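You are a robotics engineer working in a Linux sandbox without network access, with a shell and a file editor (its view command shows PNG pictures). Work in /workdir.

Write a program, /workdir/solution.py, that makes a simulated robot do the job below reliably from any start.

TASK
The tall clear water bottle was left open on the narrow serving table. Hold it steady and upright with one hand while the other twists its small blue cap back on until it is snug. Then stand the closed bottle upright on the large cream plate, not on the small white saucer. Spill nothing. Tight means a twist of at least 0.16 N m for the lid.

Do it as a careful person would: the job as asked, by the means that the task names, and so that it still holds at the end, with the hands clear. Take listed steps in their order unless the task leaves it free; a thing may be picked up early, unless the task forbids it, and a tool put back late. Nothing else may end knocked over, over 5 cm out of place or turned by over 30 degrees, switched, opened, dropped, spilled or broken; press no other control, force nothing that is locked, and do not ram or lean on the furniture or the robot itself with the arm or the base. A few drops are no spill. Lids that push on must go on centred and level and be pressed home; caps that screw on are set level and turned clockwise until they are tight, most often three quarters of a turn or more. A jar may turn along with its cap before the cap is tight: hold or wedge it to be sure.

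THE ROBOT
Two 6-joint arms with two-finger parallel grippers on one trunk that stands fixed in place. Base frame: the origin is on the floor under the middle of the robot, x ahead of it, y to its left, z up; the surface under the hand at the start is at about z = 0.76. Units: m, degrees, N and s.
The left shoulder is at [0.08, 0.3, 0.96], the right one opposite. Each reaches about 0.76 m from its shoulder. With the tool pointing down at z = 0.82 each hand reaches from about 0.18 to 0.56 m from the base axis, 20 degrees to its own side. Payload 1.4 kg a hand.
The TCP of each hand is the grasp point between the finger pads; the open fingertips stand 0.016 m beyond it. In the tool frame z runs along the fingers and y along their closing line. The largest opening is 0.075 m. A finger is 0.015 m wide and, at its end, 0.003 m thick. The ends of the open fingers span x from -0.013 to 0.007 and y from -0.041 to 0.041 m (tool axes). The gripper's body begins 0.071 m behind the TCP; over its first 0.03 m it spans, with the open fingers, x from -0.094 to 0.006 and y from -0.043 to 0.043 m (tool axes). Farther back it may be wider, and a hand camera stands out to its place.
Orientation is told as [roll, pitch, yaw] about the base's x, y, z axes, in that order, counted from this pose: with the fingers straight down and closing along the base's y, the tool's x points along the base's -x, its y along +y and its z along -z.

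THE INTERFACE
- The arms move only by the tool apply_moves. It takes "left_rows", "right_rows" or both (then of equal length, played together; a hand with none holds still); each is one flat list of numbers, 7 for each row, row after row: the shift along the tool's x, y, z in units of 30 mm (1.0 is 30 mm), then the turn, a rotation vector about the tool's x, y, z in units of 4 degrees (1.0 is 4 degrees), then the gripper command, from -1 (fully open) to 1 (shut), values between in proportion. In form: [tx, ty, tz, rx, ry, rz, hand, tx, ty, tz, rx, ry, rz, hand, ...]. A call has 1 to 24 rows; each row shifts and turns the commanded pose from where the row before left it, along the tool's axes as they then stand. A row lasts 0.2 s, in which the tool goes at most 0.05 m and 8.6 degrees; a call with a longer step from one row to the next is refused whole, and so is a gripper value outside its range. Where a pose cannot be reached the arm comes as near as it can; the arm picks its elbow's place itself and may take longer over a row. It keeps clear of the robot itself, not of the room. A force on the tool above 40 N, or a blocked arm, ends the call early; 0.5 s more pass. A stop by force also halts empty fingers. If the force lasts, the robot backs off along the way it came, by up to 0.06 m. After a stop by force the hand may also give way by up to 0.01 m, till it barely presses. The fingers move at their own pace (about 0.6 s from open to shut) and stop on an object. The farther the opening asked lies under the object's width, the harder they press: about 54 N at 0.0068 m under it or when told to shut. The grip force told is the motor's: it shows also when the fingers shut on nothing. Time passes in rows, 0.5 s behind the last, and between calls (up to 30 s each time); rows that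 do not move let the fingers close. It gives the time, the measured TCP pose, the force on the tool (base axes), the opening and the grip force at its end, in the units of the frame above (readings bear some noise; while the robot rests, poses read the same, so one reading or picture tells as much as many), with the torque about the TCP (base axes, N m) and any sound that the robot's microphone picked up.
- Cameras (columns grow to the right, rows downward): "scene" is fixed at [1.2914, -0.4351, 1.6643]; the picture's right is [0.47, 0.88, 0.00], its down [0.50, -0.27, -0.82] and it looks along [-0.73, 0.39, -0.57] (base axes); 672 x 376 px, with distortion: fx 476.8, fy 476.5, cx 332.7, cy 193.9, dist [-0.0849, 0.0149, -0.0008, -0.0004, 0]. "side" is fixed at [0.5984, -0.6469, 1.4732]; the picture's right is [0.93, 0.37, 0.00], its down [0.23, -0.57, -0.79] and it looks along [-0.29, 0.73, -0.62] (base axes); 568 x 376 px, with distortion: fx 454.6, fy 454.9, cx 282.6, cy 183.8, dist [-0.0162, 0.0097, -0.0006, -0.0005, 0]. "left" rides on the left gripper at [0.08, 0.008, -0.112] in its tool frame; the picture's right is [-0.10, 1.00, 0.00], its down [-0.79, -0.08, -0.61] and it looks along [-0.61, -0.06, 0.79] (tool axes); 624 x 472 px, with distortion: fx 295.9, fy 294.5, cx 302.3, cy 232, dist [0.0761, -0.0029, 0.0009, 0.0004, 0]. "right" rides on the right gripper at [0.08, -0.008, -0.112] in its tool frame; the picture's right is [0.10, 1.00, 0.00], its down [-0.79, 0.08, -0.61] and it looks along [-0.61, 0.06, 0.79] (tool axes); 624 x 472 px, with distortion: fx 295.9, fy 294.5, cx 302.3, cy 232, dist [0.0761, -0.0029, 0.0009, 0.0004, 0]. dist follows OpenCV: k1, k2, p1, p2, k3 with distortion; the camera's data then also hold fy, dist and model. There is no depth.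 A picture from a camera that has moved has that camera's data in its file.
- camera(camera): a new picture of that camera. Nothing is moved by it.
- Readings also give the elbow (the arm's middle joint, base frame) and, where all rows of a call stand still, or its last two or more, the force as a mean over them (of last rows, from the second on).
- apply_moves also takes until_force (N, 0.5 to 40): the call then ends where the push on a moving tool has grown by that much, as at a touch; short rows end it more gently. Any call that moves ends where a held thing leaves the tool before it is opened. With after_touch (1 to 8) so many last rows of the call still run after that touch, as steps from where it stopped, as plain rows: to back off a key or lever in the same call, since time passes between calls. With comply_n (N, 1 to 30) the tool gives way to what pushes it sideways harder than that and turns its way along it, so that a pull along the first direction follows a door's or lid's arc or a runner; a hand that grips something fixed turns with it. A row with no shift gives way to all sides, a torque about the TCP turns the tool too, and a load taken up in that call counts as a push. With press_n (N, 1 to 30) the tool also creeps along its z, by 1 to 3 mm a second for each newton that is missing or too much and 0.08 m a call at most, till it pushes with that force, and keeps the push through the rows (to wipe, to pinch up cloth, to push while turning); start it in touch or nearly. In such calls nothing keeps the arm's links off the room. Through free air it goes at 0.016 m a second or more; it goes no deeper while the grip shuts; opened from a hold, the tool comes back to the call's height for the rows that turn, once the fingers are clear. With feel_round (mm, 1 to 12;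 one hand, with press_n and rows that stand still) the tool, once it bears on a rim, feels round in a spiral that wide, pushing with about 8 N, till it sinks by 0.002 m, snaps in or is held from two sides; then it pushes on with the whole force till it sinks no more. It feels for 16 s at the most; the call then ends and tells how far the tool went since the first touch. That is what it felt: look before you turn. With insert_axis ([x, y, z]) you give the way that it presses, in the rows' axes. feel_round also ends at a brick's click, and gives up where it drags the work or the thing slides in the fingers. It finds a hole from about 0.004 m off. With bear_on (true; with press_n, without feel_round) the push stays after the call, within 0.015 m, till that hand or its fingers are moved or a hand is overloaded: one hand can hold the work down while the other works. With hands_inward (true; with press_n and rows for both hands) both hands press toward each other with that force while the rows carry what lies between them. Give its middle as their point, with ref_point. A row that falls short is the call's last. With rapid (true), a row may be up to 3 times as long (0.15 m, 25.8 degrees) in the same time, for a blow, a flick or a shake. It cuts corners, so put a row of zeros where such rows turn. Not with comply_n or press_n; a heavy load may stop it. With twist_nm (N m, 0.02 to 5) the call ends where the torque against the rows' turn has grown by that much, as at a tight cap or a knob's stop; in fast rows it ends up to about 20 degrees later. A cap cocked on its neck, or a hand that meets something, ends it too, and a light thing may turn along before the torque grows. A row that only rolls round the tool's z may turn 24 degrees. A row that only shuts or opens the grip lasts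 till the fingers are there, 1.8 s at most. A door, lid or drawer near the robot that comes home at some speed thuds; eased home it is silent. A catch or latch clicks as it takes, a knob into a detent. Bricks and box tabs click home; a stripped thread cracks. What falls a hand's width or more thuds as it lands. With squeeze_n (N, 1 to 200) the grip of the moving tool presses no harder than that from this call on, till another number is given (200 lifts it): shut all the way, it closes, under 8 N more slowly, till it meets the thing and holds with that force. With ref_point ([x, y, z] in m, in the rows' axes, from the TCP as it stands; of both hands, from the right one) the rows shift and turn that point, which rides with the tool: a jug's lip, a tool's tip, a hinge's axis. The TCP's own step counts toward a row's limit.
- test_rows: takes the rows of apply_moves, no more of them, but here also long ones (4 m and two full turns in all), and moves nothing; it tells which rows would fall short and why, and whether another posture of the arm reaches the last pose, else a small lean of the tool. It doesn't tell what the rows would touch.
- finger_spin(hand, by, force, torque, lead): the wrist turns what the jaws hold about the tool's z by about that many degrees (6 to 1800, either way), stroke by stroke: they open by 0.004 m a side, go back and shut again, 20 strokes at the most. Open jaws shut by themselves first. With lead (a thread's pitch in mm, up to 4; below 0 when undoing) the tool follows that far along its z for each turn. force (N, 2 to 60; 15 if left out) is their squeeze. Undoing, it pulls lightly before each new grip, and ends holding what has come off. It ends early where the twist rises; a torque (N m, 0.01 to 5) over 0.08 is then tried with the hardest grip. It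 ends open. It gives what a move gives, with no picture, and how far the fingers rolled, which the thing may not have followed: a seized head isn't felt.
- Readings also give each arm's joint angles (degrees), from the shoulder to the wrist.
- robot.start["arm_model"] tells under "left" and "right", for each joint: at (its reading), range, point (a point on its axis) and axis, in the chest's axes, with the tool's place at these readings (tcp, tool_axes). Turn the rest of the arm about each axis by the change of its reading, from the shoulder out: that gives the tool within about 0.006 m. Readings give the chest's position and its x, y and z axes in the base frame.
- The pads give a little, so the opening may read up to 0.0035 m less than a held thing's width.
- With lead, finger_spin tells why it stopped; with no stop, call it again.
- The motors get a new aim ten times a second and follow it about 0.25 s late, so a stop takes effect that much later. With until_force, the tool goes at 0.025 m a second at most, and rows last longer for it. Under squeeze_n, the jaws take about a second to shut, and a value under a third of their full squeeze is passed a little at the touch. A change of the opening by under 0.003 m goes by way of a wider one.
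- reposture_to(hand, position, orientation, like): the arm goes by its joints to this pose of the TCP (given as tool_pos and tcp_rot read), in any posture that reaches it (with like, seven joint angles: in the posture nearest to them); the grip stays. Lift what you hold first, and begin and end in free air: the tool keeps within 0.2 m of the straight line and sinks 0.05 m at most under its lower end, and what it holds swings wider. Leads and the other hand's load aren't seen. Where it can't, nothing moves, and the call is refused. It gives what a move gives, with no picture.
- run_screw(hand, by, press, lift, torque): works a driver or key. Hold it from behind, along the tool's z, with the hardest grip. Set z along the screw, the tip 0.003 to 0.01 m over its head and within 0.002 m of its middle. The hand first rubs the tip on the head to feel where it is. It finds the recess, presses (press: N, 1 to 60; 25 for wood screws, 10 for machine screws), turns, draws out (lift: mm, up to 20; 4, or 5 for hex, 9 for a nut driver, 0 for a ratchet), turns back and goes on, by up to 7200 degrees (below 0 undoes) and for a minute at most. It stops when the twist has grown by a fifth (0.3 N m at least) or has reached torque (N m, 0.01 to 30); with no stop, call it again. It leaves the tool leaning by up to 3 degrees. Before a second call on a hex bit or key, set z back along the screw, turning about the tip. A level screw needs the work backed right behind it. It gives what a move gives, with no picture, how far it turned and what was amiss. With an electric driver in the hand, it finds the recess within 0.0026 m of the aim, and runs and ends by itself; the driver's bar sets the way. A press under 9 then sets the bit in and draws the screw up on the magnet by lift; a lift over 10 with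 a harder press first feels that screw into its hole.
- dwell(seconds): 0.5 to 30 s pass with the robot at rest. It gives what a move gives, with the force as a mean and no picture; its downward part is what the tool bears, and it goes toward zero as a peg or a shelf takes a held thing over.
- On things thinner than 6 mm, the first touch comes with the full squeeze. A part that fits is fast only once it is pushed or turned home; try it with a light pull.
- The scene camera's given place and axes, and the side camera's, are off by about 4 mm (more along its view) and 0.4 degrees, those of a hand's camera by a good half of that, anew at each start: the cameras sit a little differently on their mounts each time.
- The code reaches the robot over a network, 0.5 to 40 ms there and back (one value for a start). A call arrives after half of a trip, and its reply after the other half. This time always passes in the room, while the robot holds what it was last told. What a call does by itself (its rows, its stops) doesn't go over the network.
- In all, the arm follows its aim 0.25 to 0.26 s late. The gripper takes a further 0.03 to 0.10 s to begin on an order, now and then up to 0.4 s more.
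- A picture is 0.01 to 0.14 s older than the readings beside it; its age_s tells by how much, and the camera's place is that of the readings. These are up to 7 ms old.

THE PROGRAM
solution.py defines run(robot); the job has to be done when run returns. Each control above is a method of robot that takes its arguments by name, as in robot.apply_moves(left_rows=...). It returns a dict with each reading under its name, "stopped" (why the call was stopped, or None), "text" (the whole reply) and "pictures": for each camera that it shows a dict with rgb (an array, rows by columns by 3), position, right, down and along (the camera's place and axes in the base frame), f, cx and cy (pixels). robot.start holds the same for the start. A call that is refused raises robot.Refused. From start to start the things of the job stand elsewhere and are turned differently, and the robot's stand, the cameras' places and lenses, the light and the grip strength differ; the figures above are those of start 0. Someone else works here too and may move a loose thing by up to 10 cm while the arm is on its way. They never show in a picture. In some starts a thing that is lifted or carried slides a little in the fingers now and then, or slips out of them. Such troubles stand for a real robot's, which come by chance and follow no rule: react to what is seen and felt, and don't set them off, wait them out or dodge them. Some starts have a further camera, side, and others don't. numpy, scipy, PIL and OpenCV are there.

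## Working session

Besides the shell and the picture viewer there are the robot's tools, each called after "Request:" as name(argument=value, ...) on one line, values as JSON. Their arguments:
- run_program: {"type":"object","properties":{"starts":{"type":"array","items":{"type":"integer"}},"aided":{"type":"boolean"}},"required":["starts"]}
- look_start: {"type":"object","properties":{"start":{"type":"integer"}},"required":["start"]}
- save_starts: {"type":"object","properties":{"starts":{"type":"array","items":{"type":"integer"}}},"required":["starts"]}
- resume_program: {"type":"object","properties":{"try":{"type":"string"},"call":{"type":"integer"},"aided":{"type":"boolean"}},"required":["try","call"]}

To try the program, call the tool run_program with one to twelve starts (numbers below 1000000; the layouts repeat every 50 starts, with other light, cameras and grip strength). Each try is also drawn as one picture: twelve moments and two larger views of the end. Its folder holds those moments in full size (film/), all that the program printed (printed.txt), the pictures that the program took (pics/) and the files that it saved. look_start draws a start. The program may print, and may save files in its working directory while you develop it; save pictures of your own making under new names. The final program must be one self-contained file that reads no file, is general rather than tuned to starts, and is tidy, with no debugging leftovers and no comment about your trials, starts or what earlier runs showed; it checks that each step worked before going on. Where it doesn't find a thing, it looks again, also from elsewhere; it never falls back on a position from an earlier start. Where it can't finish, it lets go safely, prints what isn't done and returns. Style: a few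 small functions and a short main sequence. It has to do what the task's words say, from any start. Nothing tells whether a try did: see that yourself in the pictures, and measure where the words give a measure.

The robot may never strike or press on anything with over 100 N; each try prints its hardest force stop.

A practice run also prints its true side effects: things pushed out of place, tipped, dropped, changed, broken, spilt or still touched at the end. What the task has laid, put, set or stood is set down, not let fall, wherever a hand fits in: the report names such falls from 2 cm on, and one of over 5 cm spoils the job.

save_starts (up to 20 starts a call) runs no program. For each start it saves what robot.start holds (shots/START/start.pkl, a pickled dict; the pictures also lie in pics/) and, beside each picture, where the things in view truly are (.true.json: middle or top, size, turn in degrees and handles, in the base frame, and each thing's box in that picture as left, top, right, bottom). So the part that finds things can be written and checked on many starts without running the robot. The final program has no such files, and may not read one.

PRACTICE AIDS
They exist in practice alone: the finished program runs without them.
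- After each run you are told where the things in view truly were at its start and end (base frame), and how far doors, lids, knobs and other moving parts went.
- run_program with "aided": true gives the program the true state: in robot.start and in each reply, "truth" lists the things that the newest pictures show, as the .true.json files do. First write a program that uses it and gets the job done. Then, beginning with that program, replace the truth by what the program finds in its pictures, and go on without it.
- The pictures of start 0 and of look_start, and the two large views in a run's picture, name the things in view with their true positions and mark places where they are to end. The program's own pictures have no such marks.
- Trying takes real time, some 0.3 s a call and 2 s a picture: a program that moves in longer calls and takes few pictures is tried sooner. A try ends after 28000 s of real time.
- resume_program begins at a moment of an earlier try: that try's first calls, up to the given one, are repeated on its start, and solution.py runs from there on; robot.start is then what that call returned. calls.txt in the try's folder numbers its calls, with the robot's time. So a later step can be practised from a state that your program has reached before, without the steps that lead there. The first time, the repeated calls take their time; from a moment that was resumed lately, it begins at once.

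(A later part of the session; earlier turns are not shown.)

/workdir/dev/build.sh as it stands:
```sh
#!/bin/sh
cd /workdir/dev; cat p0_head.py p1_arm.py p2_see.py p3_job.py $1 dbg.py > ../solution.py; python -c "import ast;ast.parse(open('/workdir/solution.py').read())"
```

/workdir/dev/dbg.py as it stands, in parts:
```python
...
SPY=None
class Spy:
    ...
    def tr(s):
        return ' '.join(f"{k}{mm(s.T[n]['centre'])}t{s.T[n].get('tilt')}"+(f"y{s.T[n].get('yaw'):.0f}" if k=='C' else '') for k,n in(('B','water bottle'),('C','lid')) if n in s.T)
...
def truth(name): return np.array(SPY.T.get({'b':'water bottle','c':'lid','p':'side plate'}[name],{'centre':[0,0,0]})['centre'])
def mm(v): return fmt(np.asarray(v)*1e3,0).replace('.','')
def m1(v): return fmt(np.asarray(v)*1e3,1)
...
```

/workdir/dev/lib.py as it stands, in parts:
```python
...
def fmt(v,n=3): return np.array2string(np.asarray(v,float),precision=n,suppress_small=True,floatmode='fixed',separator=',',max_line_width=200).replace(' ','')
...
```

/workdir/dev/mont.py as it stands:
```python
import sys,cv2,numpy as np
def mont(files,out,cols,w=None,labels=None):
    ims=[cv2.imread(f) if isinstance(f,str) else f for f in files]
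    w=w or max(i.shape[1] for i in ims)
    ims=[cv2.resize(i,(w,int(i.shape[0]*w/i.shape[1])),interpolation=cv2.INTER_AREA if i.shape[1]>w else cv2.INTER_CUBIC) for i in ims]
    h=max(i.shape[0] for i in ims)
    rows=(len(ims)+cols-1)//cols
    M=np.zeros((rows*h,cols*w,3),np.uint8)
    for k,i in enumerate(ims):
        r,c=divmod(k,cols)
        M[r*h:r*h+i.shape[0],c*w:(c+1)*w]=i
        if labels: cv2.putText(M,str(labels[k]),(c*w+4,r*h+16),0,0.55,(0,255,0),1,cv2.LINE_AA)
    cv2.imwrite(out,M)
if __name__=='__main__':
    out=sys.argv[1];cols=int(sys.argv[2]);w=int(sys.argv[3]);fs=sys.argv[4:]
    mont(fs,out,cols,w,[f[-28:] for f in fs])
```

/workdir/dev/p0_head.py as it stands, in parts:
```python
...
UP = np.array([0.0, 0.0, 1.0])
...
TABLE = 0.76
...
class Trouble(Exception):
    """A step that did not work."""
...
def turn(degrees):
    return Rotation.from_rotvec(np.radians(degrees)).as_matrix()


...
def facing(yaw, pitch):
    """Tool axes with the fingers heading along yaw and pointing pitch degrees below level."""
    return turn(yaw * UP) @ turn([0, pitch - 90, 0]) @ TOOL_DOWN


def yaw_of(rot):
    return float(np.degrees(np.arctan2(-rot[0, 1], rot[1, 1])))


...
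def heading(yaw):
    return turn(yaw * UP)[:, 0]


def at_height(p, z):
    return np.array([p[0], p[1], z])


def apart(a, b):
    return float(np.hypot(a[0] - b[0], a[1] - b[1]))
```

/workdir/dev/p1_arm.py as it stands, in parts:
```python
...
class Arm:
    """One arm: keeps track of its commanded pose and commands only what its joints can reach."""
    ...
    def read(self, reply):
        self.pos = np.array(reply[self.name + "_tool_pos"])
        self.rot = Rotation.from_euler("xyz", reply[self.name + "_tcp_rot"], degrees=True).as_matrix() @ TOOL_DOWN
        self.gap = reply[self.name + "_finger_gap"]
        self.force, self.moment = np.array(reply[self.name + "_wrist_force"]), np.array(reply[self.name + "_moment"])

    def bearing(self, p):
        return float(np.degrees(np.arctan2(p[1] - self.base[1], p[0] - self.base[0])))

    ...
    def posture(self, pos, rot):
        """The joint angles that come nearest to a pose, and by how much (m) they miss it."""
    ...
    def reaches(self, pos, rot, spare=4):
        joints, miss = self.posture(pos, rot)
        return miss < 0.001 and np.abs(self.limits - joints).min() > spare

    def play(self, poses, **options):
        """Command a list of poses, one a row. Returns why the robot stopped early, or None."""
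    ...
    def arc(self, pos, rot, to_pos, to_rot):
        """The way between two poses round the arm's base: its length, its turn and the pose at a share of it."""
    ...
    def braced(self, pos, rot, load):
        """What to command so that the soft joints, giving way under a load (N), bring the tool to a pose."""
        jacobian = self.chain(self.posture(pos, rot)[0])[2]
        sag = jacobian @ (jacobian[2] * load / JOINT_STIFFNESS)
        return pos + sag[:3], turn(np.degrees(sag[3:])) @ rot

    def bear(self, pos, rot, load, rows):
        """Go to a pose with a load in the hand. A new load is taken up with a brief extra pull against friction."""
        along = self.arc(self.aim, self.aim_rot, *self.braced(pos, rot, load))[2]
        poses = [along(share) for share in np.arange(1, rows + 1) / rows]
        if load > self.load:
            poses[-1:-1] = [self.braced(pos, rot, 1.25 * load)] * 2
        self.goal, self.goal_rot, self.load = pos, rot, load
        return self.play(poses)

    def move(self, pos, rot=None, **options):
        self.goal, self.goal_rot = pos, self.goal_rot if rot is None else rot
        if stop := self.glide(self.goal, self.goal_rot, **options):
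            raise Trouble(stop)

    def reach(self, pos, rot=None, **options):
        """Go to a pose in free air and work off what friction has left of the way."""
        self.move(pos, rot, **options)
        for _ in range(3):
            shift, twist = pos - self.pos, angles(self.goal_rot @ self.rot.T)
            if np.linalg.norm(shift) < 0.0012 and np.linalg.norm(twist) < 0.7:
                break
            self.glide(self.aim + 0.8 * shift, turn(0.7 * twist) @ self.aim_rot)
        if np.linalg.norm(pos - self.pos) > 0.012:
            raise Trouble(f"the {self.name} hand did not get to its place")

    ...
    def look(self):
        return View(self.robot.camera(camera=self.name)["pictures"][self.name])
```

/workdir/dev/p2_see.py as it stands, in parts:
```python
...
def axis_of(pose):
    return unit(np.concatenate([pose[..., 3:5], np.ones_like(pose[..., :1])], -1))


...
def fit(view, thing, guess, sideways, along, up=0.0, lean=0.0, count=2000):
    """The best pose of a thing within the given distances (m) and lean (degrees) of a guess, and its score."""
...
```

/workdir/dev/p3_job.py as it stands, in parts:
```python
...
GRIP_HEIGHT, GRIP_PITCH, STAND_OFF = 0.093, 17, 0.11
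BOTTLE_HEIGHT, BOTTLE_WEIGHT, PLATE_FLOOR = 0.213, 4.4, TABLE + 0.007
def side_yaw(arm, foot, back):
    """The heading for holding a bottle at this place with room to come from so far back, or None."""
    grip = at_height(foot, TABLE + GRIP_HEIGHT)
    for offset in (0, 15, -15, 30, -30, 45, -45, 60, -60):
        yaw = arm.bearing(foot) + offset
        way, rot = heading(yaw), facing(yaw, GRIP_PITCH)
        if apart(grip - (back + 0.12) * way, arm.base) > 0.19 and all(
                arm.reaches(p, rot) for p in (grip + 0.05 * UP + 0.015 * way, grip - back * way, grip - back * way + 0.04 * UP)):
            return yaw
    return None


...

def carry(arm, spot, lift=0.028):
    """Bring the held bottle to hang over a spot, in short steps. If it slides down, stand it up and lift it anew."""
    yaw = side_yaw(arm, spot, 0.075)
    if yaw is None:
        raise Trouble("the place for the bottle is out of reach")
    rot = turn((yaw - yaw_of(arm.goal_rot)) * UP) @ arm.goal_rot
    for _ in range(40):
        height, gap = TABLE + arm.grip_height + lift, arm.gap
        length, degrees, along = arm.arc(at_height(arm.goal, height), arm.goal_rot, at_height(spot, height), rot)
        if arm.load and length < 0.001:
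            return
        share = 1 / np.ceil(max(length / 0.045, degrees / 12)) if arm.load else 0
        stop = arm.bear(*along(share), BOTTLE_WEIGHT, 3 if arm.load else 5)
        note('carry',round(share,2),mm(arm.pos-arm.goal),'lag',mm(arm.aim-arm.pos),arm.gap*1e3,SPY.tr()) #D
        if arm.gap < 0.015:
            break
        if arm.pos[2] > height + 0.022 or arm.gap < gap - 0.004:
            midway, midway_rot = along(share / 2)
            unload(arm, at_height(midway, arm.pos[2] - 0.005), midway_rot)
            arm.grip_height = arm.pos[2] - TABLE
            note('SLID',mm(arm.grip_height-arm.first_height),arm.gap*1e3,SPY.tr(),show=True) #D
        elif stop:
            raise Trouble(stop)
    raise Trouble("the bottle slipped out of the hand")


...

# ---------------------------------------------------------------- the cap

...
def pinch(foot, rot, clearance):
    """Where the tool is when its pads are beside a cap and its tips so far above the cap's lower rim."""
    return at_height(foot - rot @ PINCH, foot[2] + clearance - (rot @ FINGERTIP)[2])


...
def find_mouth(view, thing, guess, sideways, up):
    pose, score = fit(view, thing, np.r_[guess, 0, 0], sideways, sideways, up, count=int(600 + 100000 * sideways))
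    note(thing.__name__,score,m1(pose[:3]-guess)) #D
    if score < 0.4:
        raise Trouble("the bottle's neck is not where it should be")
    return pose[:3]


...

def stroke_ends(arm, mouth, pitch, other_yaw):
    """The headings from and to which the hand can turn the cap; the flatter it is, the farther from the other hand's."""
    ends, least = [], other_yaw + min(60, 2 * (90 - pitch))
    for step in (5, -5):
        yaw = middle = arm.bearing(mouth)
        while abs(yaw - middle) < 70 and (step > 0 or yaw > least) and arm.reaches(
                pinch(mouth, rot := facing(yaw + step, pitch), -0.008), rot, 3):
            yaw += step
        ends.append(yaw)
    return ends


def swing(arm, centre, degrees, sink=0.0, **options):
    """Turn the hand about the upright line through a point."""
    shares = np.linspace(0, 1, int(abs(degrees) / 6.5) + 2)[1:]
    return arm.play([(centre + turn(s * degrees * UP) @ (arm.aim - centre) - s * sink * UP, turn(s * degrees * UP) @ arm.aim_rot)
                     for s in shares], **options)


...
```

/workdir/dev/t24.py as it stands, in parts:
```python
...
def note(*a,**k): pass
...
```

```bash
cd /workdir/dev; cat > t37.py <<'E'
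from lib import *
exec(open('p3_job.py').read())
class Rb: pass
calls,start=pickle.load(open(f'/workdir/runs/039_start163/calls.pkl','rb'))
rb=Rb();rb.start=start; L=Arm(rb,'left');R=Arm(rb,'right')
print(L.points,L.axes,L.zero,L.tcp_zero)
for arm,foot in((L,[.29,.16,.76]),(L,[.041,.595,.76]),(R,[.29,.16,.76]),(L,[.25,.22,.76]),(L,[.33,.1,.76])):
  foot=np.array(foot);grip=at_height(foot,TABLE+GRIP_HEIGHT);print(arm.name,foot,round(arm.bearing(foot)))
  for off in range(-90,91,15):
    yaw=arm.bearing(foot)+off;way,rot=heading(yaw),facing(yaw,GRIP_PITCH);back=.11
    ps=(grip + 0.05 * UP + 0.015 * way, grip - back * way, grip - back * way + 0.04 * UP)
    print('  ',off,'%.2f'%apart(grip-(back+.12)*way,arm.base),[arm.reaches(p,rot) for p in ps],fmt(arm.posture(ps[0],rot)[0],0),fmt(arm.posture(ps[1],rot)[0],0),fmt((grip-.31*way)[:2],2))
E
timeout 250 python t37.py
```

```text
[[0.06   0.3003 0.9193]
 [0.08   0.3002 0.9602]
 [0.1983 0.2998 1.1962]
 [0.4407 0.2989 1.1261]
 [0.4807 0.2988 1.0524]
 [0.4414 0.2987 1.0168]] [[ 0.          0.         -1.        ]
 [ 0.00359998  0.99999352  0.        ]
 [ 0.00359998  0.99999352  0.        ]
 [ 0.00359998  0.99999352  0.        ]
 [ 0.99997108 -0.0035999   0.00669981]
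 [-0.00669973  0.00599976  0.99995956]] [ 0.2  26.63 93.25 59.73 89.66 -0.28] [0.3983 0.2983 0.8855]
left [0.29 0.16 0.76] -31
   -90 0.35 [np.False_, np.False_, np.False_] [14.,17.,119.,68.,25.,-115.] [2.,31.,108.,68.,34.,-115.] [0.45,0.42]
   -75 0.31 [np.False_, np.False_, np.False_] [6.,15.,125.,64.,20.,-115.] [-6.,25.,120.,60.,29.,-115.] [0.38,0.46]
   -60 0.25 [np.True_, np.False_, np.False_] [2.,3.,139.,35.,17.,-87.] [-15.,18.,133.,53.,25.,-115.] [0.30,0.47]
   -45 0.19 [np.True_, np.False_, np.False_] [4.,-13.,159.,-11.,24.,-43.] [-25.,11.,145.,47.,22.,-115.] [0.22,0.46]
   -30 0.13 [np.False_, np.False_, np.False_] [9.,-21.,170.,-32.,40.,-21.] [-37.,2.,159.,43.,19.,-115.] [0.14,0.43]
   -15 0.08 [np.False_, np.False_, np.False_] [18.,-29.,172.,-32.,62.,-10.] [-49.,-17.,172.,44.,18.,-110.] [0.08,0.38]
   0 0.04 [np.False_, np.False_, np.False_] [31.,-33.,172.,-29.,90.,-0.] [-55.,-85.,172.,85.,19.,-81.] [0.03,0.32]
   15 0.08 [np.False_, np.False_, np.False_] [45.,-29.,172.,-32.,118.,10.] [111.,-17.,172.,44.,162.,110.] [-0.01,0.25]
   30 0.13 [np.False_, np.False_, np.False_] [54.,-21.,170.,-32.,140.,21.] [100.,2.,159.,43.,161.,115.] [-0.02,0.17]
   45 0.19 [np.True_, np.False_, np.False_] [59.,-13.,159.,-11.,156.,43.] [88.,11.,145.,47.,158.,115.] [-0.01,0.09]
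   60 0.25 [np.True_, np.False_, np.False_] [61.,3.,139.,35.,163.,87.] [78.,18.,133.,53.,155.,115.] [0.02,0.01]
   75 0.31 [np.False_, np.False_, np.False_] [57.,15.,125.,64.,160.,115.] [69.,25.,120.,60.,151.,115.] [0.07,-0.05]
   90 0.35 [np.False_, np.False_, np.False_] [48.,17.,119.,68.,155.,115.] [61.,31.,108.,68.,146.,115.] [0.13,-0.10]
left [0.041 0.595 0.76 ] 94
   -90 0.37 [np.False_, np.False_, np.False_] [-110.,22.,113.,69.,25.,-115.] [-122.,35.,102.,70.,33.,-115.] [-0.27,0.58]
   -75 0.32 [np.False_, np.False_, np.False_] [-118.,20.,119.,65.,20.,-115.] [-130.,28.,115.,61.,28.,-115.] [-0.25,0.50]
   -60 0.27 [np.True_, np.False_, np.False_] [-120.,5.,137.,26.,17.,-78.] [-139.,22.,128.,54.,24.,-115.] [-0.22,0.42]
   -45 0.21 [np.True_, np.False_, np.False_] [-118.,-6.,156.,-18.,26.,-38.] [-145.,14.,142.,43.,19.,-110.] [-0.16,0.36]
   -30 0.15 [np.True_, np.False_, np.False_] [-114.,-12.,166.,-38.,43.,-19.] [-145.,-12.,170.,-4.,20.,-63.] [-0.10,0.32]
   -15 0.09 [np.False_, np.False_, np.False_] [-105.,-17.,172.,-45.,65.,-8.] [-145.,-44.,172.,13.,29.,-45.] [-0.02,0.29]
   0 0.07 [np.False_, np.False_, np.False_] [-94.,-20.,172.,-44.,90.,-0.] [-94.,-85.,172.,29.,90.,0.] [0.06,0.29]
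   15 0.09 [np.False_, np.False_, np.False_] [-82.,-17.,172.,-45.,115.,8.] [-21.,-23.,172.,31.,164.,89.] [0.14,0.30]
   30 0.15 [np.True_, np.True_, np.True_] [-74.,-12.,166.,-38.,137.,19.] [-34.,-4.,162.,22.,163.,91.] [0.21,0.34]
   45 0.21 [np.True_, np.False_, np.False_] [-69.,-6.,156.,-18.,154.,38.] [-39.,15.,142.,47.,160.,115.] [0.27,0.39]
   60 0.27 [np.True_, np.False_, np.False_] [-67.,5.,137.,26.,163.,78.] [-49.,22.,128.,54.,156.,115.] [0.32,0.46]
   75 0.32 [np.False_, np.False_, np.False_] [-69.,20.,119.,65.,160.,115.] [-57.,28.,115.,61.,152.,115.] [0.34,0.53]
   90 0.37 [np.False_, np.False_, np.False_] [-77.,22.,113.,69.,155.,115.] [-65.,35.,102.,70.,147.,115.] [0.35,0.61]
right [0.29 0.16 0.76] 63
   -90 0.56 [np.False_, np.False_, np.False_] [76.,63.,44.,85.,160.,106.] [87.,69.,43.,85.,156.,115.] [0.01,0.30]
   -75 0.51 [np.True_, np.False_, np.False_] [78.,59.,52.,69.,163.,89.] [91.,67.,48.,85.,160.,113.] [-0.01,0.22]
   -60 0.45 [np.True_, np.True_, np.True_] [78.,40.,91.,8.,157.,46.] [93.,49.,82.,49.,163.,90.] [-0.02,0.14]
   -45 0.39 [np.True_, np.True_, np.True_] [76.,33.,107.,-21.,144.,25.] [92.,32.,120.,-14.,157.,45.] [-0.00,0.06]
   -30 0.34 [np.True_, np.True_, np.True_] [73.,29.,116.,-34.,127.,13.] [87.,25.,140.,-48.,140.,22.] [0.03,-0.01]
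   -15 0.30 [np.True_, np.True_, np.True_] [68.,27.,122.,-41.,109.,6.] [77.,22.,152.,-65.,118.,9.] [0.08,-0.07]
   0 0.28 [np.True_, np.True_, np.True_] [63.,26.,123.,-43.,90.,0.] [63.,21.,156.,-70.,90.,0.] [0.15,-0.12]
   15 0.30 [np.True_, np.True_, np.True_] [58.,27.,122.,-41.,71.,-6.] [49.,22.,152.,-65.,62.,-9.] [0.23,-0.14]
   30 0.34 [np.True_, np.True_, np.True_] [54.,29.,116.,-34.,53.,-13.] [40.,25.,140.,-48.,40.,-22.] [0.31,-0.15]
   45 0.39 [np.True_, np.True_, np.True_] [51.,33.,107.,-21.,36.,-25.] [35.,32.,120.,-14.,23.,-45.] [0.39,-0.13]
   60 0.45 [np.True_, np.True_, np.True_] [49.,40.,91.,8.,23.,-46.] [34.,49.,82.,49.,17.,-90.] [0.46,-0.10]
   75 0.51 [np.True_, np.False_, np.False_] [49.,59.,52.,69.,17.,-89.] [36.,67.,48.,85.,20.,-113.] [0.52,-0.05]
   90 0.56 [np.False_, np.False_, np.False_] [51.,63.,44.,85.,20.,-106.] [40.,69.,43.,85.,24.,-115.] [0.57,0.02]
left [0.25 0.22 0.76] -23
   -90 0.31 [np.False_, np.False_, np.False_] [5.,5.,133.,66.,26.,-115.] [-8.,22.,122.,64.,37.,-115.] [0.37,0.51]
   -75 0.27 [np.False_, np.False_, np.False_] [-5.,3.,138.,63.,22.,-115.] [-17.,16.,132.,58.,33.,-115.] [0.29,0.53]
   -60 0.22 [np.False_, np.False_, np.False_] [-15.,-1.,144.,60.,19.,-115.] [-27.,10.,142.,53.,29.,-115.] [0.21,0.53]
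   -45 0.17 [np.True_, np.False_, np.False_] [-16.,-24.,161.,25.,18.,-71.] [-38.,2.,153.,49.,26.,-115.] [0.13,0.51]
   -30 0.12 [np.False_, np.False_, np.False_] [-14.,-47.,172.,5.,28.,-37.] [-49.,-7.,163.,48.,24.,-115.] [0.06,0.47]
   -15 0.06 [np.False_, np.False_, np.False_] [-4.,-68.,172.,12.,51.,-17.] [-62.,-22.,172.,54.,23.,-115.] [0.01,0.41]
   0 0.02 [np.False_, np.False_, np.False_] [23.,-79.,172.,18.,90.,-0.] [-63.,-85.,172.,85.,22.,-81.] [-0.04,0.34]
   15 0.06 [np.False_, np.False_, np.False_] [49.,-68.,172.,12.,129.,17.] [108.,-22.,172.,54.,157.,115.] [-0.06,0.26]
   30 0.12 [np.False_, np.False_, np.False_] [60.,-47.,172.,6.,152.,37.] [95.,-7.,163.,48.,156.,115.] [-0.06,0.18]
   45 0.17 [np.True_, np.False_, np.False_] [62.,-24.,161.,25.,162.,71.] [84.,2.,153.,49.,154.,115.] [-0.04,0.10]
   60 0.22 [np.False_, np.False_, np.False_] [61.,-1.,144.,60.,161.,115.] [73.,10.,142.,53.,151.,115.] [0.00,0.03]
   75 0.27 [np.False_, np.False_, np.False_] [50.,3.,138.,63.,158.,115.] [63.,16.,132.,58.,147.,115.] [0.06,-0.02]
   90 0.31 [np.False_, np.False_, np.False_] [41.,5.,133.,66.,154.,115.] [53.,22.,122.,64.,143.,115.] [0.13,-0.07]
left [0.33 0.1  0.76] -37
   -90 0.41 [np.False_, np.False_, np.False_] [21.,30.,101.,73.,24.,-115.] [9.,42.,90.,74.,32.,-115.] [0.51,0.35]
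   -75 0.35 [np.False_, np.False_, np.False_] [14.,28.,108.,68.,19.,-115.] [2.,35.,105.,65.,27.,-115.] [0.44,0.39]
   -60 0.30 [np.True_, np.False_, np.False_] [14.,11.,132.,15.,18.,-67.] [-6.,28.,120.,56.,22.,-115.] [0.37,0.41]
   -45 0.24 [np.True_, np.True_, np.True_] [16.,2.,149.,-24.,29.,-33.] [-13.,17.,138.,39.,18.,-105.] [0.28,0.41]
   -30 0.18 [np.True_, np.True_, np.True_] [20.,-2.,158.,-42.,46.,-17.] [-12.,-3.,167.,-17.,21.,-55.] [0.21,0.38]
   -15 0.13 [np.True_, np.False_, np.False_] [27.,-5.,164.,-50.,67.,-7.] [-10.,-23.,172.,-16.,31.,-36.] [0.14,0.34]
   0 0.11 [np.True_, np.False_, np.False_] [37.,-6.,165.,-52.,90.,-0.] [37.,-59.,172.,3.,90.,-0.] [0.08,0.28]
   15 0.13 [np.True_, np.False_, np.False_] [46.,-5.,164.,-50.,113.,7.] [83.,-23.,172.,-16.,149.,36.] [0.04,0.21]
   30 0.18 [np.True_, np.True_, np.True_] [53.,-2.,158.,-42.,134.,17.] [85.,-3.,167.,-17.,159.,55.] [0.02,0.14]
   45 0.24 [np.True_, np.True_, np.True_] [57.,2.,149.,-24.,151.,33.] [86.,17.,138.,39.,162.,105.] [0.02,0.05]
   60 0.30 [np.True_, np.False_, np.False_] [59.,11.,132.,15.,162.,67.] [79.,28.,120.,56.,158.,115.] [0.05,-0.02]
   75 0.35 [np.False_, np.False_, np.False_] [59.,28.,108.,68.,161.,115.] [71.,35.,105.,65.,153.,115.] [0.09,-0.09]
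   90 0.41 [np.False_, np.False_, np.False_] [52.,30.,101.,73.,156.,115.] [64.,42.,90.,74.,148.,115.] [0.15,-0.15]
```

View /workdir/runs/039_start163/film.png

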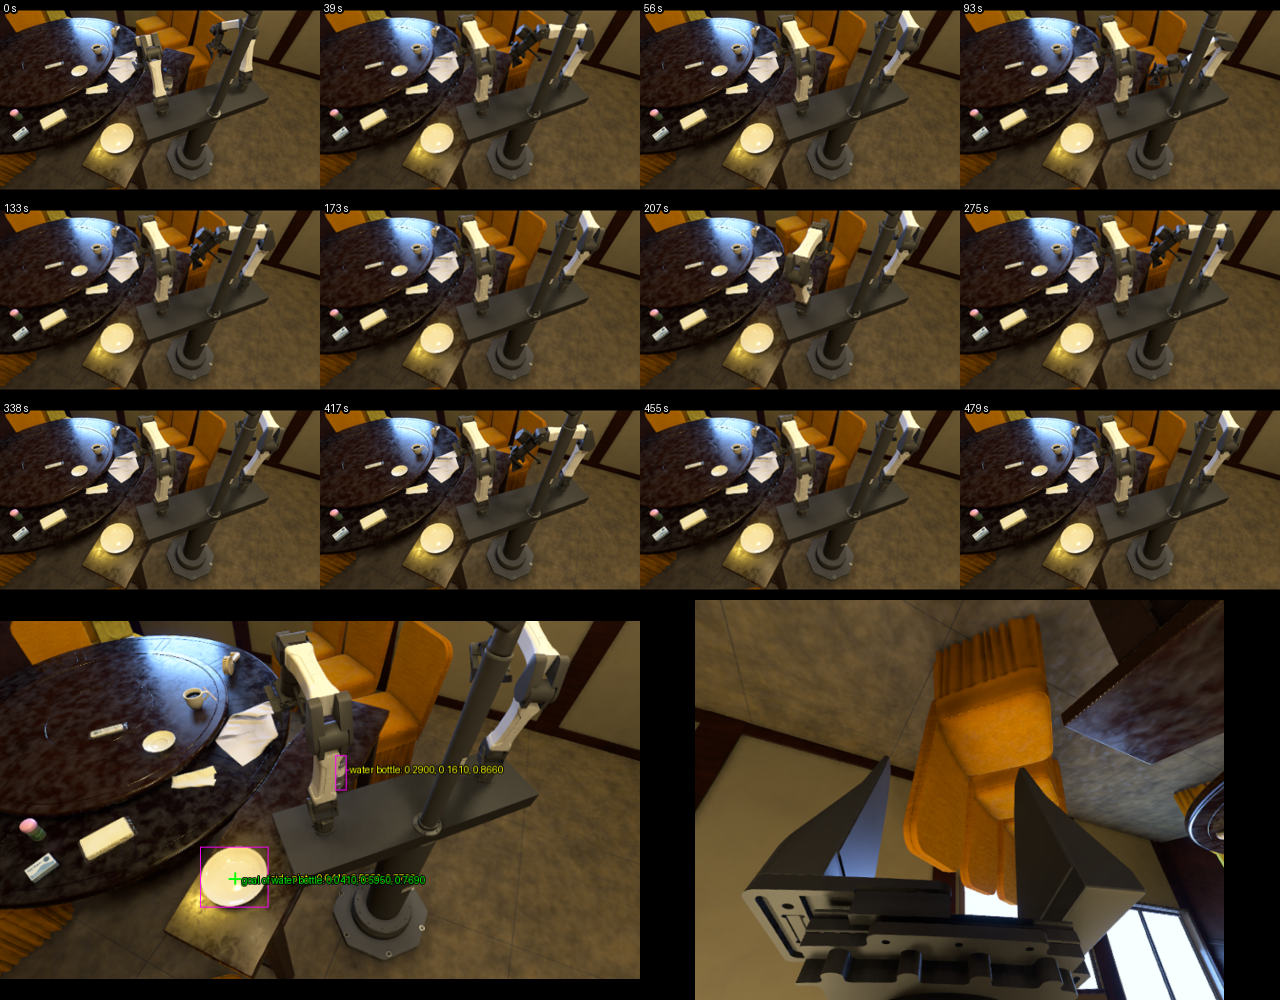

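```bash
cd /workdir/dev && python - <<'E'
def sub(f,a,b):
    s=open(f).read(); assert s.count(a)==1,(f,a,s.count(a)); open(f,'w').write(s.replace(a,b))
s=open('p1_arm.py').read()
a=s.index('    def bear('); b=s.index('    def move(')
s=s[:a]+'''    def bear(self, pos, rot, load, rows):
        """Go to a pose with a load in the hand: pull a little harder than it needs, then leave a part of it to friction."""
        taut, eased = (self.braced(pos, rot, share * load) for share in (1.25, 0.75))
        along = self.arc(self.aim, self.aim_rot, *taut)[2]
        self.goal, self.goal_rot, self.load = pos, rot, load
        return self.play([along(share) for share in np.arange(1, rows + 1) / rows] + [taut, eased])

'''+s[b:]
open('p1_arm.py','w').write(s)
f='p3_job.py'
s=open(f).read()
a=s.index('def carry('); b=s.index('# ---------------------------------------------------------------- the cap')
s=s[:a]+'''def watch_grip(arm):
    """See by its label whether the bottle has slid down in the fingers, and note how high it is held now."""
    axis, slid = arm.rot @ facing(0, GRIP_PITCH)[2], arm.grip_height - arm.first_height
    guess = np.r_[arm.pos - (GRIP_HEIGHT + slid + 0.017) * axis, axis[:2] / axis[2]]
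    pose, score = fit(arm.look(), bottle_close, guess, 0.006, 0.009, 0.021, 4, count=800)
    seen = (arm.pos - pose[:3]) @ axis_of(pose) - GRIP_HEIGHT
    note('watch',score,m1(seen),m1(slid),'true',m1(arm.pos[2]-arm.first_height-(truth('b')[2]-.1065)),show=bool(score<.5 or seen>slid+.008)) #D
    if score > 0.5 and seen > slid + 0.008:
        arm.grip_height = arm.first_height + seen


def carry(arm, spot, lift=0.028):
    """Bring the held bottle to hang over a spot, in short steps. If it slides down, lift it anew."""
    yaw = side_yaw(arm, spot, 0.075)
    if yaw is None:
        raise Trouble("the place for the bottle is out of reach")
    rot = turn((yaw - yaw_of(arm.goal_rot)) * UP) @ arm.goal_rot
    for _ in range(40):
        height, gap = TABLE + arm.grip_height + lift, arm.gap
        length, degrees, along = arm.arc(at_height(arm.goal, height), arm.goal_rot, at_height(spot, height), rot)
        hanging = arm.load and arm.goal[2] > height - 0.001
        if hanging and length < 0.001:
            return
        share = 1 / np.ceil(max(length / 0.045, degrees / 12)) if hanging else 0
        stop = arm.bear(*along(share), BOTTLE_WEIGHT, 3 if hanging else 5)
        note('carry',round(share,2),mm(arm.pos-arm.goal),'lag',mm(arm.aim-arm.pos),arm.gap*1e3,SPY.tr()) #D
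        if arm.gap < 0.015:
            break
        if arm.pos[2] > height + 0.022 or arm.gap < gap - 0.004:
            midway, midway_rot = along(share / 2)
            unload(arm, at_height(midway, arm.pos[2] - 0.005), midway_rot)
            arm.grip_height = arm.pos[2] - TABLE
            note('SLID',mm(arm.grip_height-arm.first_height),arm.gap*1e3,SPY.tr(),show=True) #D
        elif stop:
            raise Trouble(stop)
        elif arm.gap > 0.057:
            watch_grip(arm)
    raise Trouble("the bottle slipped out of the hand")


def unload(arm, pos, rot):
    """Go down to a pose, and lower still until the bottle stands and no longer pulls the hand down."""
    for _ in range(4):
        if not arm.bear(pos, rot, 0, 6) and arm.pos[2] > pos[2]:
            return
        pos = at_height(pos, min(pos[2], arm.pos[2] - 0.005))


def set_down(arm, level=TABLE):
    """Stand the bottle on what is under it; a hand that has lost it stays at its height."""
    height = level + arm.grip_height if arm.gap > 0.015 else arm.pos[2]
    unload(arm, at_height(arm.goal, height - 0.003), arm.goal_rot)
    arm.grip_height = arm.pos[2] - level
    note('set down',mm(arm.pos-arm.goal),mm(arm.grip_height-arm.first_height),arm.gap*1e3,SPY.tr()) #D


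'''+s[b:]
open(f,'w').write(s)
sub(f,'''        if apart(grip - (back + 0.12) * way, arm.base) > 0.19 and all(
''','''        heel = grip - (back + 0.12) * way
        if apart(heel, arm.base) > 0.19 and (heel[0] > 0.215 or abs(heel[1]) > 0.3) and all(
''')
sub(f,'''with room to come from so far back, or None."""''','''with room before the trunk to come from so far back, or None."""''')
s=open(f).read()
a=s.index('def stroke_ends('); b=s.index('def swing(')
s=s[:a]+'''def stroke_ends(arm, mouth, pitch, other_yaw):
    """The headings from and to which the hand can turn the cap while it stays clear of the other hand."""
    ends, least, most = [], other_yaw + min(60, 2 * (90 - pitch)), other_yaw + 125
    for step in (5, -5):
        yaw = middle = arm.bearing(mouth)
        while abs(yaw - middle) < 70 and (yaw < most if step > 0 else yaw > least) and arm.reaches(
                pinch(mouth, rot := facing(yaw + step, pitch), -0.008), rot, 3):
            yaw += step
        ends.append(yaw)
    return ends


'''+s[b:]
open(f,'w').write(s)
sub(f,'''    for _ in range(3):
        mouth = find_mouth(arm.look(), neck_capped, mouth, 0.008, 0.006)
''','''    for window in (0.016, 0.01, 0.008, 0.008):
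        mouth = find_mouth(arm.look(), neck_capped, mouth, window, window)
''')
E
./build.sh
```

```text
(no output)
```

Request:
run_program(starts=[153,152,163,196,176,194], aided=true)

```text
start 153: the program ran to its end; ended at 352 s after 281 calls; force stops 0; side effects: none; picture: runs/041_start153/film.png
truly, at the start (base frame, m): water bottle middle [0.526, -0.334, 0.866], turned -32.0 degrees; side plate middle [0.442, 0.163, 0.77], turned 81.0 degrees; lid middle [0.48, -0.46, 0.766], turned -90.0 degrees
truly, at the end (base frame, m): water bottle middle [0.446, 0.169, 0.873], turned 50.0 degrees; side plate middle [0.442, 0.163, 0.77], turned 82.0 degrees; lid middle [0.446, 0.169, 0.976], turned 100.0 degrees
[139 p33] SEATED after 3 want [1.0,-0.2] B[461,-199,867]t0 C[461,-198,973]t1y-55
[187 p42] stroke True 40.78 [np.float64(-0.19), np.float64(0.2), np.float64(0.3), np.float64(0.42)] 30.7 B[460,-201,867]t1 C[458,-202,970]t1y33
[189 p42] turned 292.89
[197 p45] TEXT bear ['stopped in row 5 (left hand): the arm was blocked; the commanded pose ']
Trouble: stopped in row 5 (left hand): the arm was blocked; the commanded pose is now the measured one
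[197 p45] TROUBLE stopped in row 5 (left hand): the arm was blocked; the commanded pose is now the measured one B[459,-155,869]t7 C[466,-165,971]t7y39
[203 p45] RESYNC left [-1,-4,13]
[275 p73] end 0.8 [-4.300,1.500] [4,6] B[446,169,873]t0 C[446,169,976]t0y100
[281 p75] time 352.0
Done.

start 152: the program ran to its end; ended at 287 s after 233 calls; force stops 0; side effects: none; picture: runs/041_start152/film.png
truly, at the start (base frame, m): water bottle middle [0.504, -0.282, 0.866], turned 118.0 degrees; side plate middle [0.582, 0.335, 0.77], turned 47.0 degrees; lid middle [0.63, -0.293, 0.766], turned -90.0 degrees
truly, at the end (base frame, m): water bottle middle [0.597, 0.332, 0.873], turned 170.0 degrees; side plate middle [0.582, 0.335, 0.77], turned 47.0 degrees; lid middle [0.597, 0.332, 0.976], turned 63.0 degrees
[132 p31] SEATED after 1 want [0.5,0.0] B[510,-120,867]t0 C[509,-119,973]t1y-73
[186 p41] stroke True 48.75 [np.float64(-0.12), np.float64(0.24), np.float64(0.32), np.float64(0.37)] 30.6 B[508,-123,867]t1 C[506,-122,970]t1y19
[188 p41] turned 267.35
[227 p59] end 0.86 [-2.200,-1.500] [15,-3] B[597,332,873]t0 C[597,332,976]t0y63
[233 p61] time 286.4
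Done.

start 163: the program ran to its end; ended at 330 s after 275 calls; force stops 0; side effects: none; picture: runs/041_start163/film.png
truly, at the start (base frame, m): water bottle middle [0.29, 0.161, 0.866], turned 62.0 degrees; side plate middle [0.041, 0.595, 0.77], turned -178.0 degrees; lid middle [0.52, 0.088, 0.766], turned -45.0 degrees; cloth napkin middle [0.724, 0.369, 0.768]; paper tissue middle [0.498, 0.655, 0.763]
truly, at the end (base frame, m): water bottle middle [0.048, 0.59, 0.873], turned -132.0 degrees; side plate middle [0.041, 0.595, 0.77], turned -178.0 degrees; lid middle [0.048, 0.59, 0.976], turned -103.0 degrees
[136 p31] SEATED after 2 want [0.8,0.0] B[412,153,867]t1 C[413,153,973]t1y-30
[218 p46] stroke True 15.87 [np.float64(-0.18), np.float64(0.23), np.float64(0.38)] 30.3 B[411,153,867]t0 C[412,153,970]t0y65
[220 p46] turned 267.01
[268 p69] end 0.84 [-0.000,-0.100] [7,-5] B[48,590,873]t0 C[48,590,976]t0y-103
[275 p71] time 329.8
Done.

start 196: the program ran to its end; ended at 434 s after 278 calls; force stops 0; side effects: water bottle/cap on the floor; picture: runs/041_start196/film.png
truly, at the start (base frame, m): water bottle middle [0.467, 0.014, 0.866], turned -110.0 degrees; side plate middle [0.124, 0.58, 0.77], turned -2.0 degrees; lid middle [0.617, 0.062, 0.766], turned -45.0 degrees; cloth napkin middle [0.759, 0.405, 0.768]; paper tissue middle [0.533, 0.69, 0.763]
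truly, at the end (base frame, m): water bottle middle [0.399, 0.089, 0.866], turned -80.0 degrees; side plate middle [0.124, 0.58, 0.77], turned -2.0 degrees
[48 p14] watch 0.43 2.9 0.0 true 1.2
[50 p15] watch 0.43 2.8 0.0 true 0.7
Trouble: the cap has been moved
[59 p18] TROUBLE the cap has been moved B[399,93,867]t1 C[617,62,766]t0y-45
Trouble: the right hand did not get to its place
[79 p24] TROUBLE the right hand did not get to its place B[400,93,867]t1 C[617,62,766]t0y-45
Trouble: the cap has been moved
[95 p30] TROUBLE the cap has been moved B[400,93,867]t1 C[617,62,766]t0y-45
Trouble: the cap has been moved
[111 p36] TROUBLE the cap has been moved B[400,93,867]t1 C[617,62,766]t0y-45
Trouble: the cap has been moved
[127 p42] TROUBLE the cap has been moved B[400,93,867]t1 C[617,62,766]t0y-45
Trouble: the right hand did not get to its place
[147 p48] TROUBLE the right hand did not get to its place B[400,93,867]t1 C[617,62,766]t0y-45
Trouble: the cap has been moved
[163 p54] TROUBLE the cap has been moved B[400,92,867]t0 C[617,62,766]t0y-45
Trouble: the right hand did not get to its place
[183 p60] TROUBLE the right hand did not get to its place B[400,92,867]t0 C[617,62,766]t0y-45
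Trouble: the cap has been moved
[199 p66] TROUBLE the cap has been moved B[400,92,867]t0 C[617,62,766]t0y-45
Trouble: the cap is not seen on the mouth
[263 p80] TROUBLE the cap is not seen on the mouth B[400,92,867]t0 C[401,92,973]t0y-30
[265 p80] TEXT leave ['right hand out of reach, approached as f']
[266 p80] TEXT leave ['right hand out of reach, approached as f']
[267 p80] TEXT leave ['heard: thud']
[268 p80] TEXT let_go ['heard: thud']
[272 p80] RESYNC right [-10,-2,-6]
[278 p82] time 434.4
Not done: the bottle is not on the plate and its cap is not tight.

start 176: the program ran to its end; ended at 275 s after 219 calls; force stops 0; side effects: none; picture: runs/041_start176/film.png
truly, at the start (base frame, m): water bottle middle [0.37, -0.515, 0.866], turned -73.0 degrees; side plate middle [0.495, 0.108, 0.77], turned 55.0 degrees; lid middle [0.48, -0.567, 0.766], turned -90.0 degrees
truly, at the end (base frame, m): water bottle middle [0.499, 0.109, 0.873], turned 22.0 degrees; side plate middle [0.495, 0.108, 0.77], turned 55.0 degrees; lid middle [0.499, 0.109, 0.976], turned 87.0 degrees
[43 p13] watch 0.45 11.5 0.0 true 2.1
[45 p14] watch 0.47 10.3 0.0 true 1.0
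[47 p15] watch 0.43 35.3 0.0 true 41.9
[49 p16] watch 0.42 34.7 0.0 true 41.1
[51 p17] watch 0.46 37.2 0.0 true 40.6
[53 p18] watch 0.53 38.0 0.0 true 40.4
[59 p21] watch 0.45 37.4 38.0 true 42.3
[61 p22] watch 0.44 37.6 38.0 true 41.9
[140 p38] SEATED after 2 want [-0.5,0.0] B[386,-230,867]t0 C[386,-230,973]t0y-44
[177 p45] stroke True 86.84 [np.float64(-0.12), np.float64(0.13), np.float64(0.36)] 30.8 B[387,-229,867]t1 C[387,-227,970]t1y53
[179 p45] turned 261.77
[192 p51] watch 0.69 8.1 0.0 true 12.5
[213 p61] end 0.82 [2.900,1.000] [4,1] B[499,109,873]t0 C[499,109,976]t0y87
[219 p63] time 274.9
Done.

start 194: the program ran to its end; ended at 298 s after 231 calls; force stops 0; side effects: none; picture: runs/041_start194/film.png
truly, at the start (base frame, m): water bottle middle [0.345, -0.586, 0.866], turned -7.0 degrees; side plate middle [0.395, 0.091, 0.77], turned -115.0 degrees; lid middle [0.43, -0.539, 0.766], turned -90.0 degrees
truly, at the end (base frame, m): water bottle middle [0.39, 0.091, 0.873], turned 98.0 degrees; side plate middle [0.395, 0.091, 0.77], turned -115.0 degrees; lid middle [0.39, 0.091, 0.976], turned 77.0 degrees
[159 p44] SEATED after 4 want [-0.5,0.0] B[331,-95,867]t1 C[330,-95,973]t1y-21
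[198 p51] stroke True 22.2 [np.float64(-0.15), np.float64(0.27), np.float64(0.31), np.float64(0.32), np.float64(0.36)] 31.1 B[331,-96,867]t1 C[329,-95,970]t1y70
[200 p51] turned 269.19
[225 p62] end 0.86 [-1.300,-1.200] [-5,0] B[390,91,873]t0 C[390,91,976]t0y77
[231 p64] time 297.6
Done.
```

```bash
cd /workdir/dev; grep -h -E "carry|watch|\] grip |SLID|set down" ../runs/041_start153/notes.txt  | cut -c1-120; grep -h -E "watch" ../runs/041_start{152,163,176,194}/notes.txt | awk '{printf "%s/%s/%s  ",$4,$5,$8} END{print ""}'; sed -n '1,32p' ../runs/041_start196/notes.txt | cut -c1-160; tail -32 ../runs/041_start196/notes.txt | cut -c1-170
```

```text
[42 p12] grip 62.2 [537,-332,821] B[526,-334,866]t0 C[480,-460,766]t0y-90
[43 p12] carry 0 [-3,1,-9] lag [18,-2,34] 61.5 B[522,-333,879]t1 C[480,-460,766]t0y-90
[44 p13] watch 0.53 -2.6 0.0 true 6.2
[45 p13] carry 0.25 [-3,-1,-9] lag [18,0,34] 61.5 B[509,-298,879]t1 C[480,-460,766]t0y-90
[46 p14] watch 0.55 -2.6 0.0 true 6.2
[47 p14] carry 0.33 [-3,-1,-10] lag [18,2,34] 61.5 B[494,-263,878]t1 C[480,-460,766]t0y-90
[48 p15] watch 0.55 -2.2 0.0 true 6.4
[49 p15] carry 0.5 [-4,-1,-10] lag [18,3,32] 61.5 B[476,-231,878]t1 C[480,-460,766]t0y-90
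[50 p16] watch 0.53 -1.6 0.0 true 6.9
[51 p16] carry 1.0 [-4,-2,-10] lag [18,4,32] 61.5 B[456,-200,878]t1 C[480,-460,766]t0y-90
[52 p17] watch 0.54 -1.7 0.0 true 7.0
[53 p17] set down [2,-0,7] 4 61.5 B[461,-198,867]t0 C[480,-460,766]t0y-90
[85 p23] grip 63.4 [445,-203,889] B[460,-199,867]t0 C[480,-460,766]t0y-90
[195 p44] carry 0 [-0,-2,-11] lag [7,-7,52] 63.3 B[459,-200,895]t1 C[460,-203,998]t1y34
[196 p45] watch 0.7 4.3 0.0 true 2.5
[197 p45] carry 0.1 [-10,4,-41] lag [0,0,0] 63.1 B[459,-155,869]t7 C[466,-165,971]t7y39
[198 p45] set down [-0,-2,3] 0 62.7 B[471,-162,867]t1 C[471,-163,970]t1y40
[245 p58] grip 62.8 [456,-166,890] B[471,-161,867]t0 C[471,-161,970]t0y40
[248 p60] carry 0 [-1,0,-12] lag [8,-9,51] 62.8 B[468,-160,893]t2 C[471,-162,997]t2y40
[249 p61] watch 0.73 5.4 0.0 true 3.5
[250 p61] carry 0.11 [-5,-1,-14] lag [13,-7,52] 62.8 B[472,-123,892]t2 C[475,-126,995]t2y46
[251 p62] watch 0.71 4.7 0.0 true 2.3
[252 p62] carry 0.12 [-5,-2,-14] lag [14,-7,50] 62.8 B[479,-83,893]t2 C[481,-87,997]t2y53
[253 p63] watch 0.68 4.6 0.0 true 1.3
[254 p63] carry 0.14 [-4,-1,-11] lag [13,-6,45] 62.8 B[483,-45,898]t2 C[485,-48,1001]t2y59
[255 p64] watch 0.6 4.6 0.0 true -0.3
[256 p64] carry 0.17 [-4,-2,-13] lag [13,-5,45] 62.8 B[484,-8,897]t2 C[485,-11,1000]t2y66
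[257 p65] watch 0.57 5.2 0.0 true -1.0
[258 p65] carry 0.2 [-5,-2,-11] lag [14,-4,41] 62.8 B[481,29,899]t2 C[482,25,1003]t2y72
[259 p66] watch 0.62 6.4 0.0 true -1.6
[260 p66] carry 0.25 [-5,-2,-10] lag [14,-4,38] 62.8 B[476,65,902]t3 C[477,61,1005]t3y79
[261 p67] watch 0.62 5.8 0.0 true -3.1
[262 p67] carry 0.33 [-5,-1,-9] lag [13,-4,34] 62.8 B[468,100,904]t3 C[469,95,1007]t3y85
[263 p68] watch 0.67 6.4 0.0 true -4.3
[264 p68] carry 0.5 [-5,-3,-7] lag [13,-2,30] 62.8 B[458,132,907]t3 C[458,127,1010]t3y92
[265 p69] watch 0.67 6.1 0.0 true -5.6
[266 p69] carry 1.0 [-5,-1,-7] lag [13,-3,28] 62.8 B[445,163,908]t3 C[445,157,1012]t3y98
[267 p70] watch 0.66 6.3 0.0 true -6.3
[271 p72] set down [-4,-0,4] -9 62.8 B[447,165,873]t2 C[448,162,977]t2y100
0.68/0.0/1.4  0.67/3.7/5.0  0.67/4.0/5.3  0.68/3.5/5.1  0.69/4.4/6.1  0.61/0.8/2.8  0.63/0.1/2.5  0.65/-0.3/0.7  0.58/0.8/1.6  0.59/-0.4/0.6  0.58/0.6/-0.9  0.54/0.8/-0.3  0.59/0.3/-0.7  0.54/0.6/-1.8  0.56/1.2/-2.0  0.57/1.2/-2.5  0.65/1.8/-1.6  0.64/1.5/-1.6  0.65/-2.4/1.5  0.6/-2.3/0.9  0.64/-2.3/1.2  0.59/-3.5/0.3  0.64/-0.7/0.5  0.64/-1.1/0.8  0.67/-0.6/0.7  0.73/-1.0/0.6  0.73/-0.5/0.9  0.7/-1.3/1.5  0.69/-0.4/2.1  0.68/-0.6/1.3  0.67/-1.0/1.7  0.7/-0.4/1.5  0.73/-0.9/0.9  0.7/0.2/2.1  0.74/-0.1/1.4  0.74/0.2/1.4  0.75/0.2/1.3  0.77/-0.5/0.4  0.76/-0.3/0.6  0.73/0.2/0.2  0.45/11.5/2.1  0.47/10.3/1.0  0.43/35.3/41.9  0.42/34.7/41.1  0.46/37.2/40.6  0.53/38.0/40.4  0.57/38.2/40.5  0.51/39.4/41.9  0.45/37.4/42.3  0.44/37.6/41.9  0.61/-2.4/2.9  0.65/2.4/6.6  0.63/2.1/6.5  0.69/8.1/12.5  0.71/7.9/11.7  0.69/8.2/12.2  0.65/7.6/11.3  0.61/8.0/11.3  0.63/8.4/11.1  0.62/8.3/10.3  0.63/8.2/10.1  0.64/-1.0/1.7  0.67/-1.1/1.5  0.65/-1.2/0.0  0.6/-1.7/-0.3  0.66/-1.2/-0.7  0.65/-1.7/-1.2  0.59/-2.6/-1.9  0.62/-1.6/-1.4  0.63/-2.0/-2.1  0.67/-1.6/-2.4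  0.64/-1.2/-2.3  0.61/-1.5/-2.4  0.65/-1.6/-1.4  0.55/-2.9/-1.6  0.61/-1.6/-1.5  0.71/-1.9/2.3  0.69/-2.0/0.8  0.71/-1.8/0.0  0.73/-1.9/-0.7  0.73/-2.0/-1.2  0.71/-1.5/-2.5  
[20 p6] survey [1,-1] [15,-6] [-11,-2]
[25 p9] hover left [-5,-6,0] B[467,14,866]t0 C[617,62,766]t0y-45
[28 p10] first 0.67 [-13,1,7] [1.800,-0.700] B[467,14,866]t0 C[617,62,766]t0y-45
[31 p11] close 0.64 [-17,2,5] [3.300,-2.300] B[467,14,866]t0 C[617,62,766]t0y-45
[35 p12] close 0.54 [3,-15,12] [1.900,0.600] B[467,14,866]t0 C[617,62,766]t0y-45
[39 p13] close 0.55 [3,-14,13] [0.900,1.500] B[467,14,866]t0 C[617,62,766]t0y-45
[45 p13] before B[469,14,866]t0 C[617,62,766]t0y-45
[46 p13] grip 61.1 [474,3,866] B[467,13,867]t1 C[617,62,766]t0y-45
[47 p13] carry 0 [1,1,-10] lag [10,-9,42] 61.0 B[466,12,883]t2 C[617,62,766]t0y-45
[48 p14] watch 0.43 2.9 0.0 true 1.2
[49 p14] carry 0.33 [0,-0,-9] lag [11,-8,38] 61.0 B[444,39,885]t2 C[617,62,766]t0y-45
[50 p15] watch 0.43 2.8 0.0 true 0.7
[51 p15] carry 0.5 [1,1,-6] lag [9,-8,32] 61.0 B[423,67,888]t2 C[617,62,766]t0y-45
[52 p16] watch 0.53 5.2 0.0 true 0.0
[53 p16] carry 1.0 [-0,0,-6] lag [9,-7,27] 61.0 B[400,93,889]t2 C[617,62,766]t0y-45
[54 p17] watch 0.55 4.6 0.0 true -0.6
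[55 p17] set down [-1,1,2] -1 61.0 B[399,93,867]t1 C[617,62,766]t0y-45
[59 p18] cap hover 42 None B[399,93,867]t1 C[617,62,766]t0y-45
[59 p18] TROUBLE the cap has been moved B[399,93,867]t1 C[617,62,766]t0y-45
[75 p24] cap hover 42 [-7,28,0] B[400,93,867]t1 C[617,62,766]t0y-45
[79 p24] TROUBLE the right hand did not get to its place B[400,93,867]t1 C[617,62,766]t0y-45
[95 p30] cap hover 42 None B[400,93,867]t1 C[617,62,766]t0y-45
[95 p30] TROUBLE the cap has been moved B[400,93,867]t1 C[617,62,766]t0y-45
[111 p36] cap hover 42 None B[400,93,867]t1 C[617,62,766]t0y-45
[111 p36] TROUBLE the cap has been moved B[400,93,867]t1 C[617,62,766]t0y-45
[127 p42] cap hover 42 None B[400,93,867]t1 C[617,62,766]t0y-45
[127 p42] TROUBLE the cap has been moved B[400,93,867]t1 C[617,62,766]t0y-45
[143 p48] cap hover 42 [-19,19,0] B[400,93,867]t1 C[617,62,766]t0y-45
[147 p48] TROUBLE the right hand did not get to its place B[400,93,867]t1 C[617,62,766]t0y-45
[163 p54] cap hover 42 None B[400,92,867]t0 C[617,62,766]t0y-45
[163 p54] TROUBLE the cap has been moved B[400,92,867]t0 C[617,62,766]t0y-45
[179 p60] cap hover 42 [-19,18,0] B[400,92,867]t0 C[617,62,766]t0y-45
[111 p36] TROUBLE the cap has been moved B[400,93,867]t1 C[617,62,766]t0y-45
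[127 p42] cap hover 42 None B[400,93,867]t1 C[617,62,766]t0y-45
[127 p42] TROUBLE the cap has been moved B[400,93,867]t1 C[617,62,766]t0y-45
[143 p48] cap hover 42 [-19,19,0] B[400,93,867]t1 C[617,62,766]t0y-45
[147 p48] TROUBLE the right hand did not get to its place B[400,93,867]t1 C[617,62,766]t0y-45
[163 p54] cap hover 42 None B[400,92,867]t0 C[617,62,766]t0y-45
[163 p54] TROUBLE the cap has been moved B[400,92,867]t0 C[617,62,766]t0y-45
[179 p60] cap hover 42 [-19,18,0] B[400,92,867]t0 C[617,62,766]t0y-45
[183 p60] TROUBLE the right hand did not get to its place B[400,92,867]t0 C[617,62,766]t0y-45
[199 p66] cap hover 42 None B[400,92,867]t0 C[617,62,766]t0y-45
[199 p66] TROUBLE the cap has been moved B[400,92,867]t0 C[617,62,766]t0y-45
[215 p72] cap hover 42 [-27,12,0] B[400,92,867]t0 C[617,62,766]t0y-45
[220 p73] cap 0.94 [-39,6,17] [-4.000,0.500] B[400,92,867]t0 C[617,62,766]t0y-45
[225 p74] cap 0.92 [-48,2,16] [-4.200,0.000] B[400,92,867]t0 C[617,62,766]t0y-45
[229 p75] cap 0.91 [-50,-0,16] [-4.100,-0.100] B[400,92,867]t0 C[617,62,766]t0y-45
[234 p75] cap low [-0,1,1] B[400,92,867]t0 C[617,62,766]t0y-45
[235 p75] cap grip 30.7 B[400,92,867]t0 C[617,61,767]t0y-45
[241 p76] in hand 0.52 [-1.2,-0.5,2.4] B[400,92,867]t0 C[413,77,1003]t1y-30
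[241 p76] neck_open 0.57 [-10.5,16.5,15.3]
[245 p77] in hand 0.64 [-1.0,-0.5,2.0] B[400,92,867]t0 C[405,95,1008]t0y-30
[245 p77] neck_open 0.61 [-1.0,-0.3,-0.5]
[250 p78] in hand 0.49 [-0.9,-0.4,2.2] B[400,92,867]t0 C[403,94,993]t1y-30
[250 p78] neck_open 0.42 [0.2,0.1,0.6]
[258 p79] rest 0.41 off [8.2,3.6] true [8.6,2.3] moved [1.7,2.4,-1.4] B[400,92,867]t0 C[404,100,980]t2y-29
[263 p80] rest 0.3 off [0.9,16.5] true [0.7,-0.7] moved [-2.1,-3.1,-2.8] B[400,92,867]t0 C[401,92,973]t0y-30
[263 p80] TROUBLE the cap is not seen on the mouth B[400,92,867]t0 C[401,92,973]t0y-30
[265 p80] TEXT leave ['right hand out of reach, approached as f']
[266 p80] TEXT leave ['right hand out of reach, approached as f']
[267 p80] TEXT leave ['heard: thud']
[268 p80] TEXT let_go ['heard: thud']
[272 p80] RESYNC right [-10,-2,-6]
[278 p82] time 434.4
```

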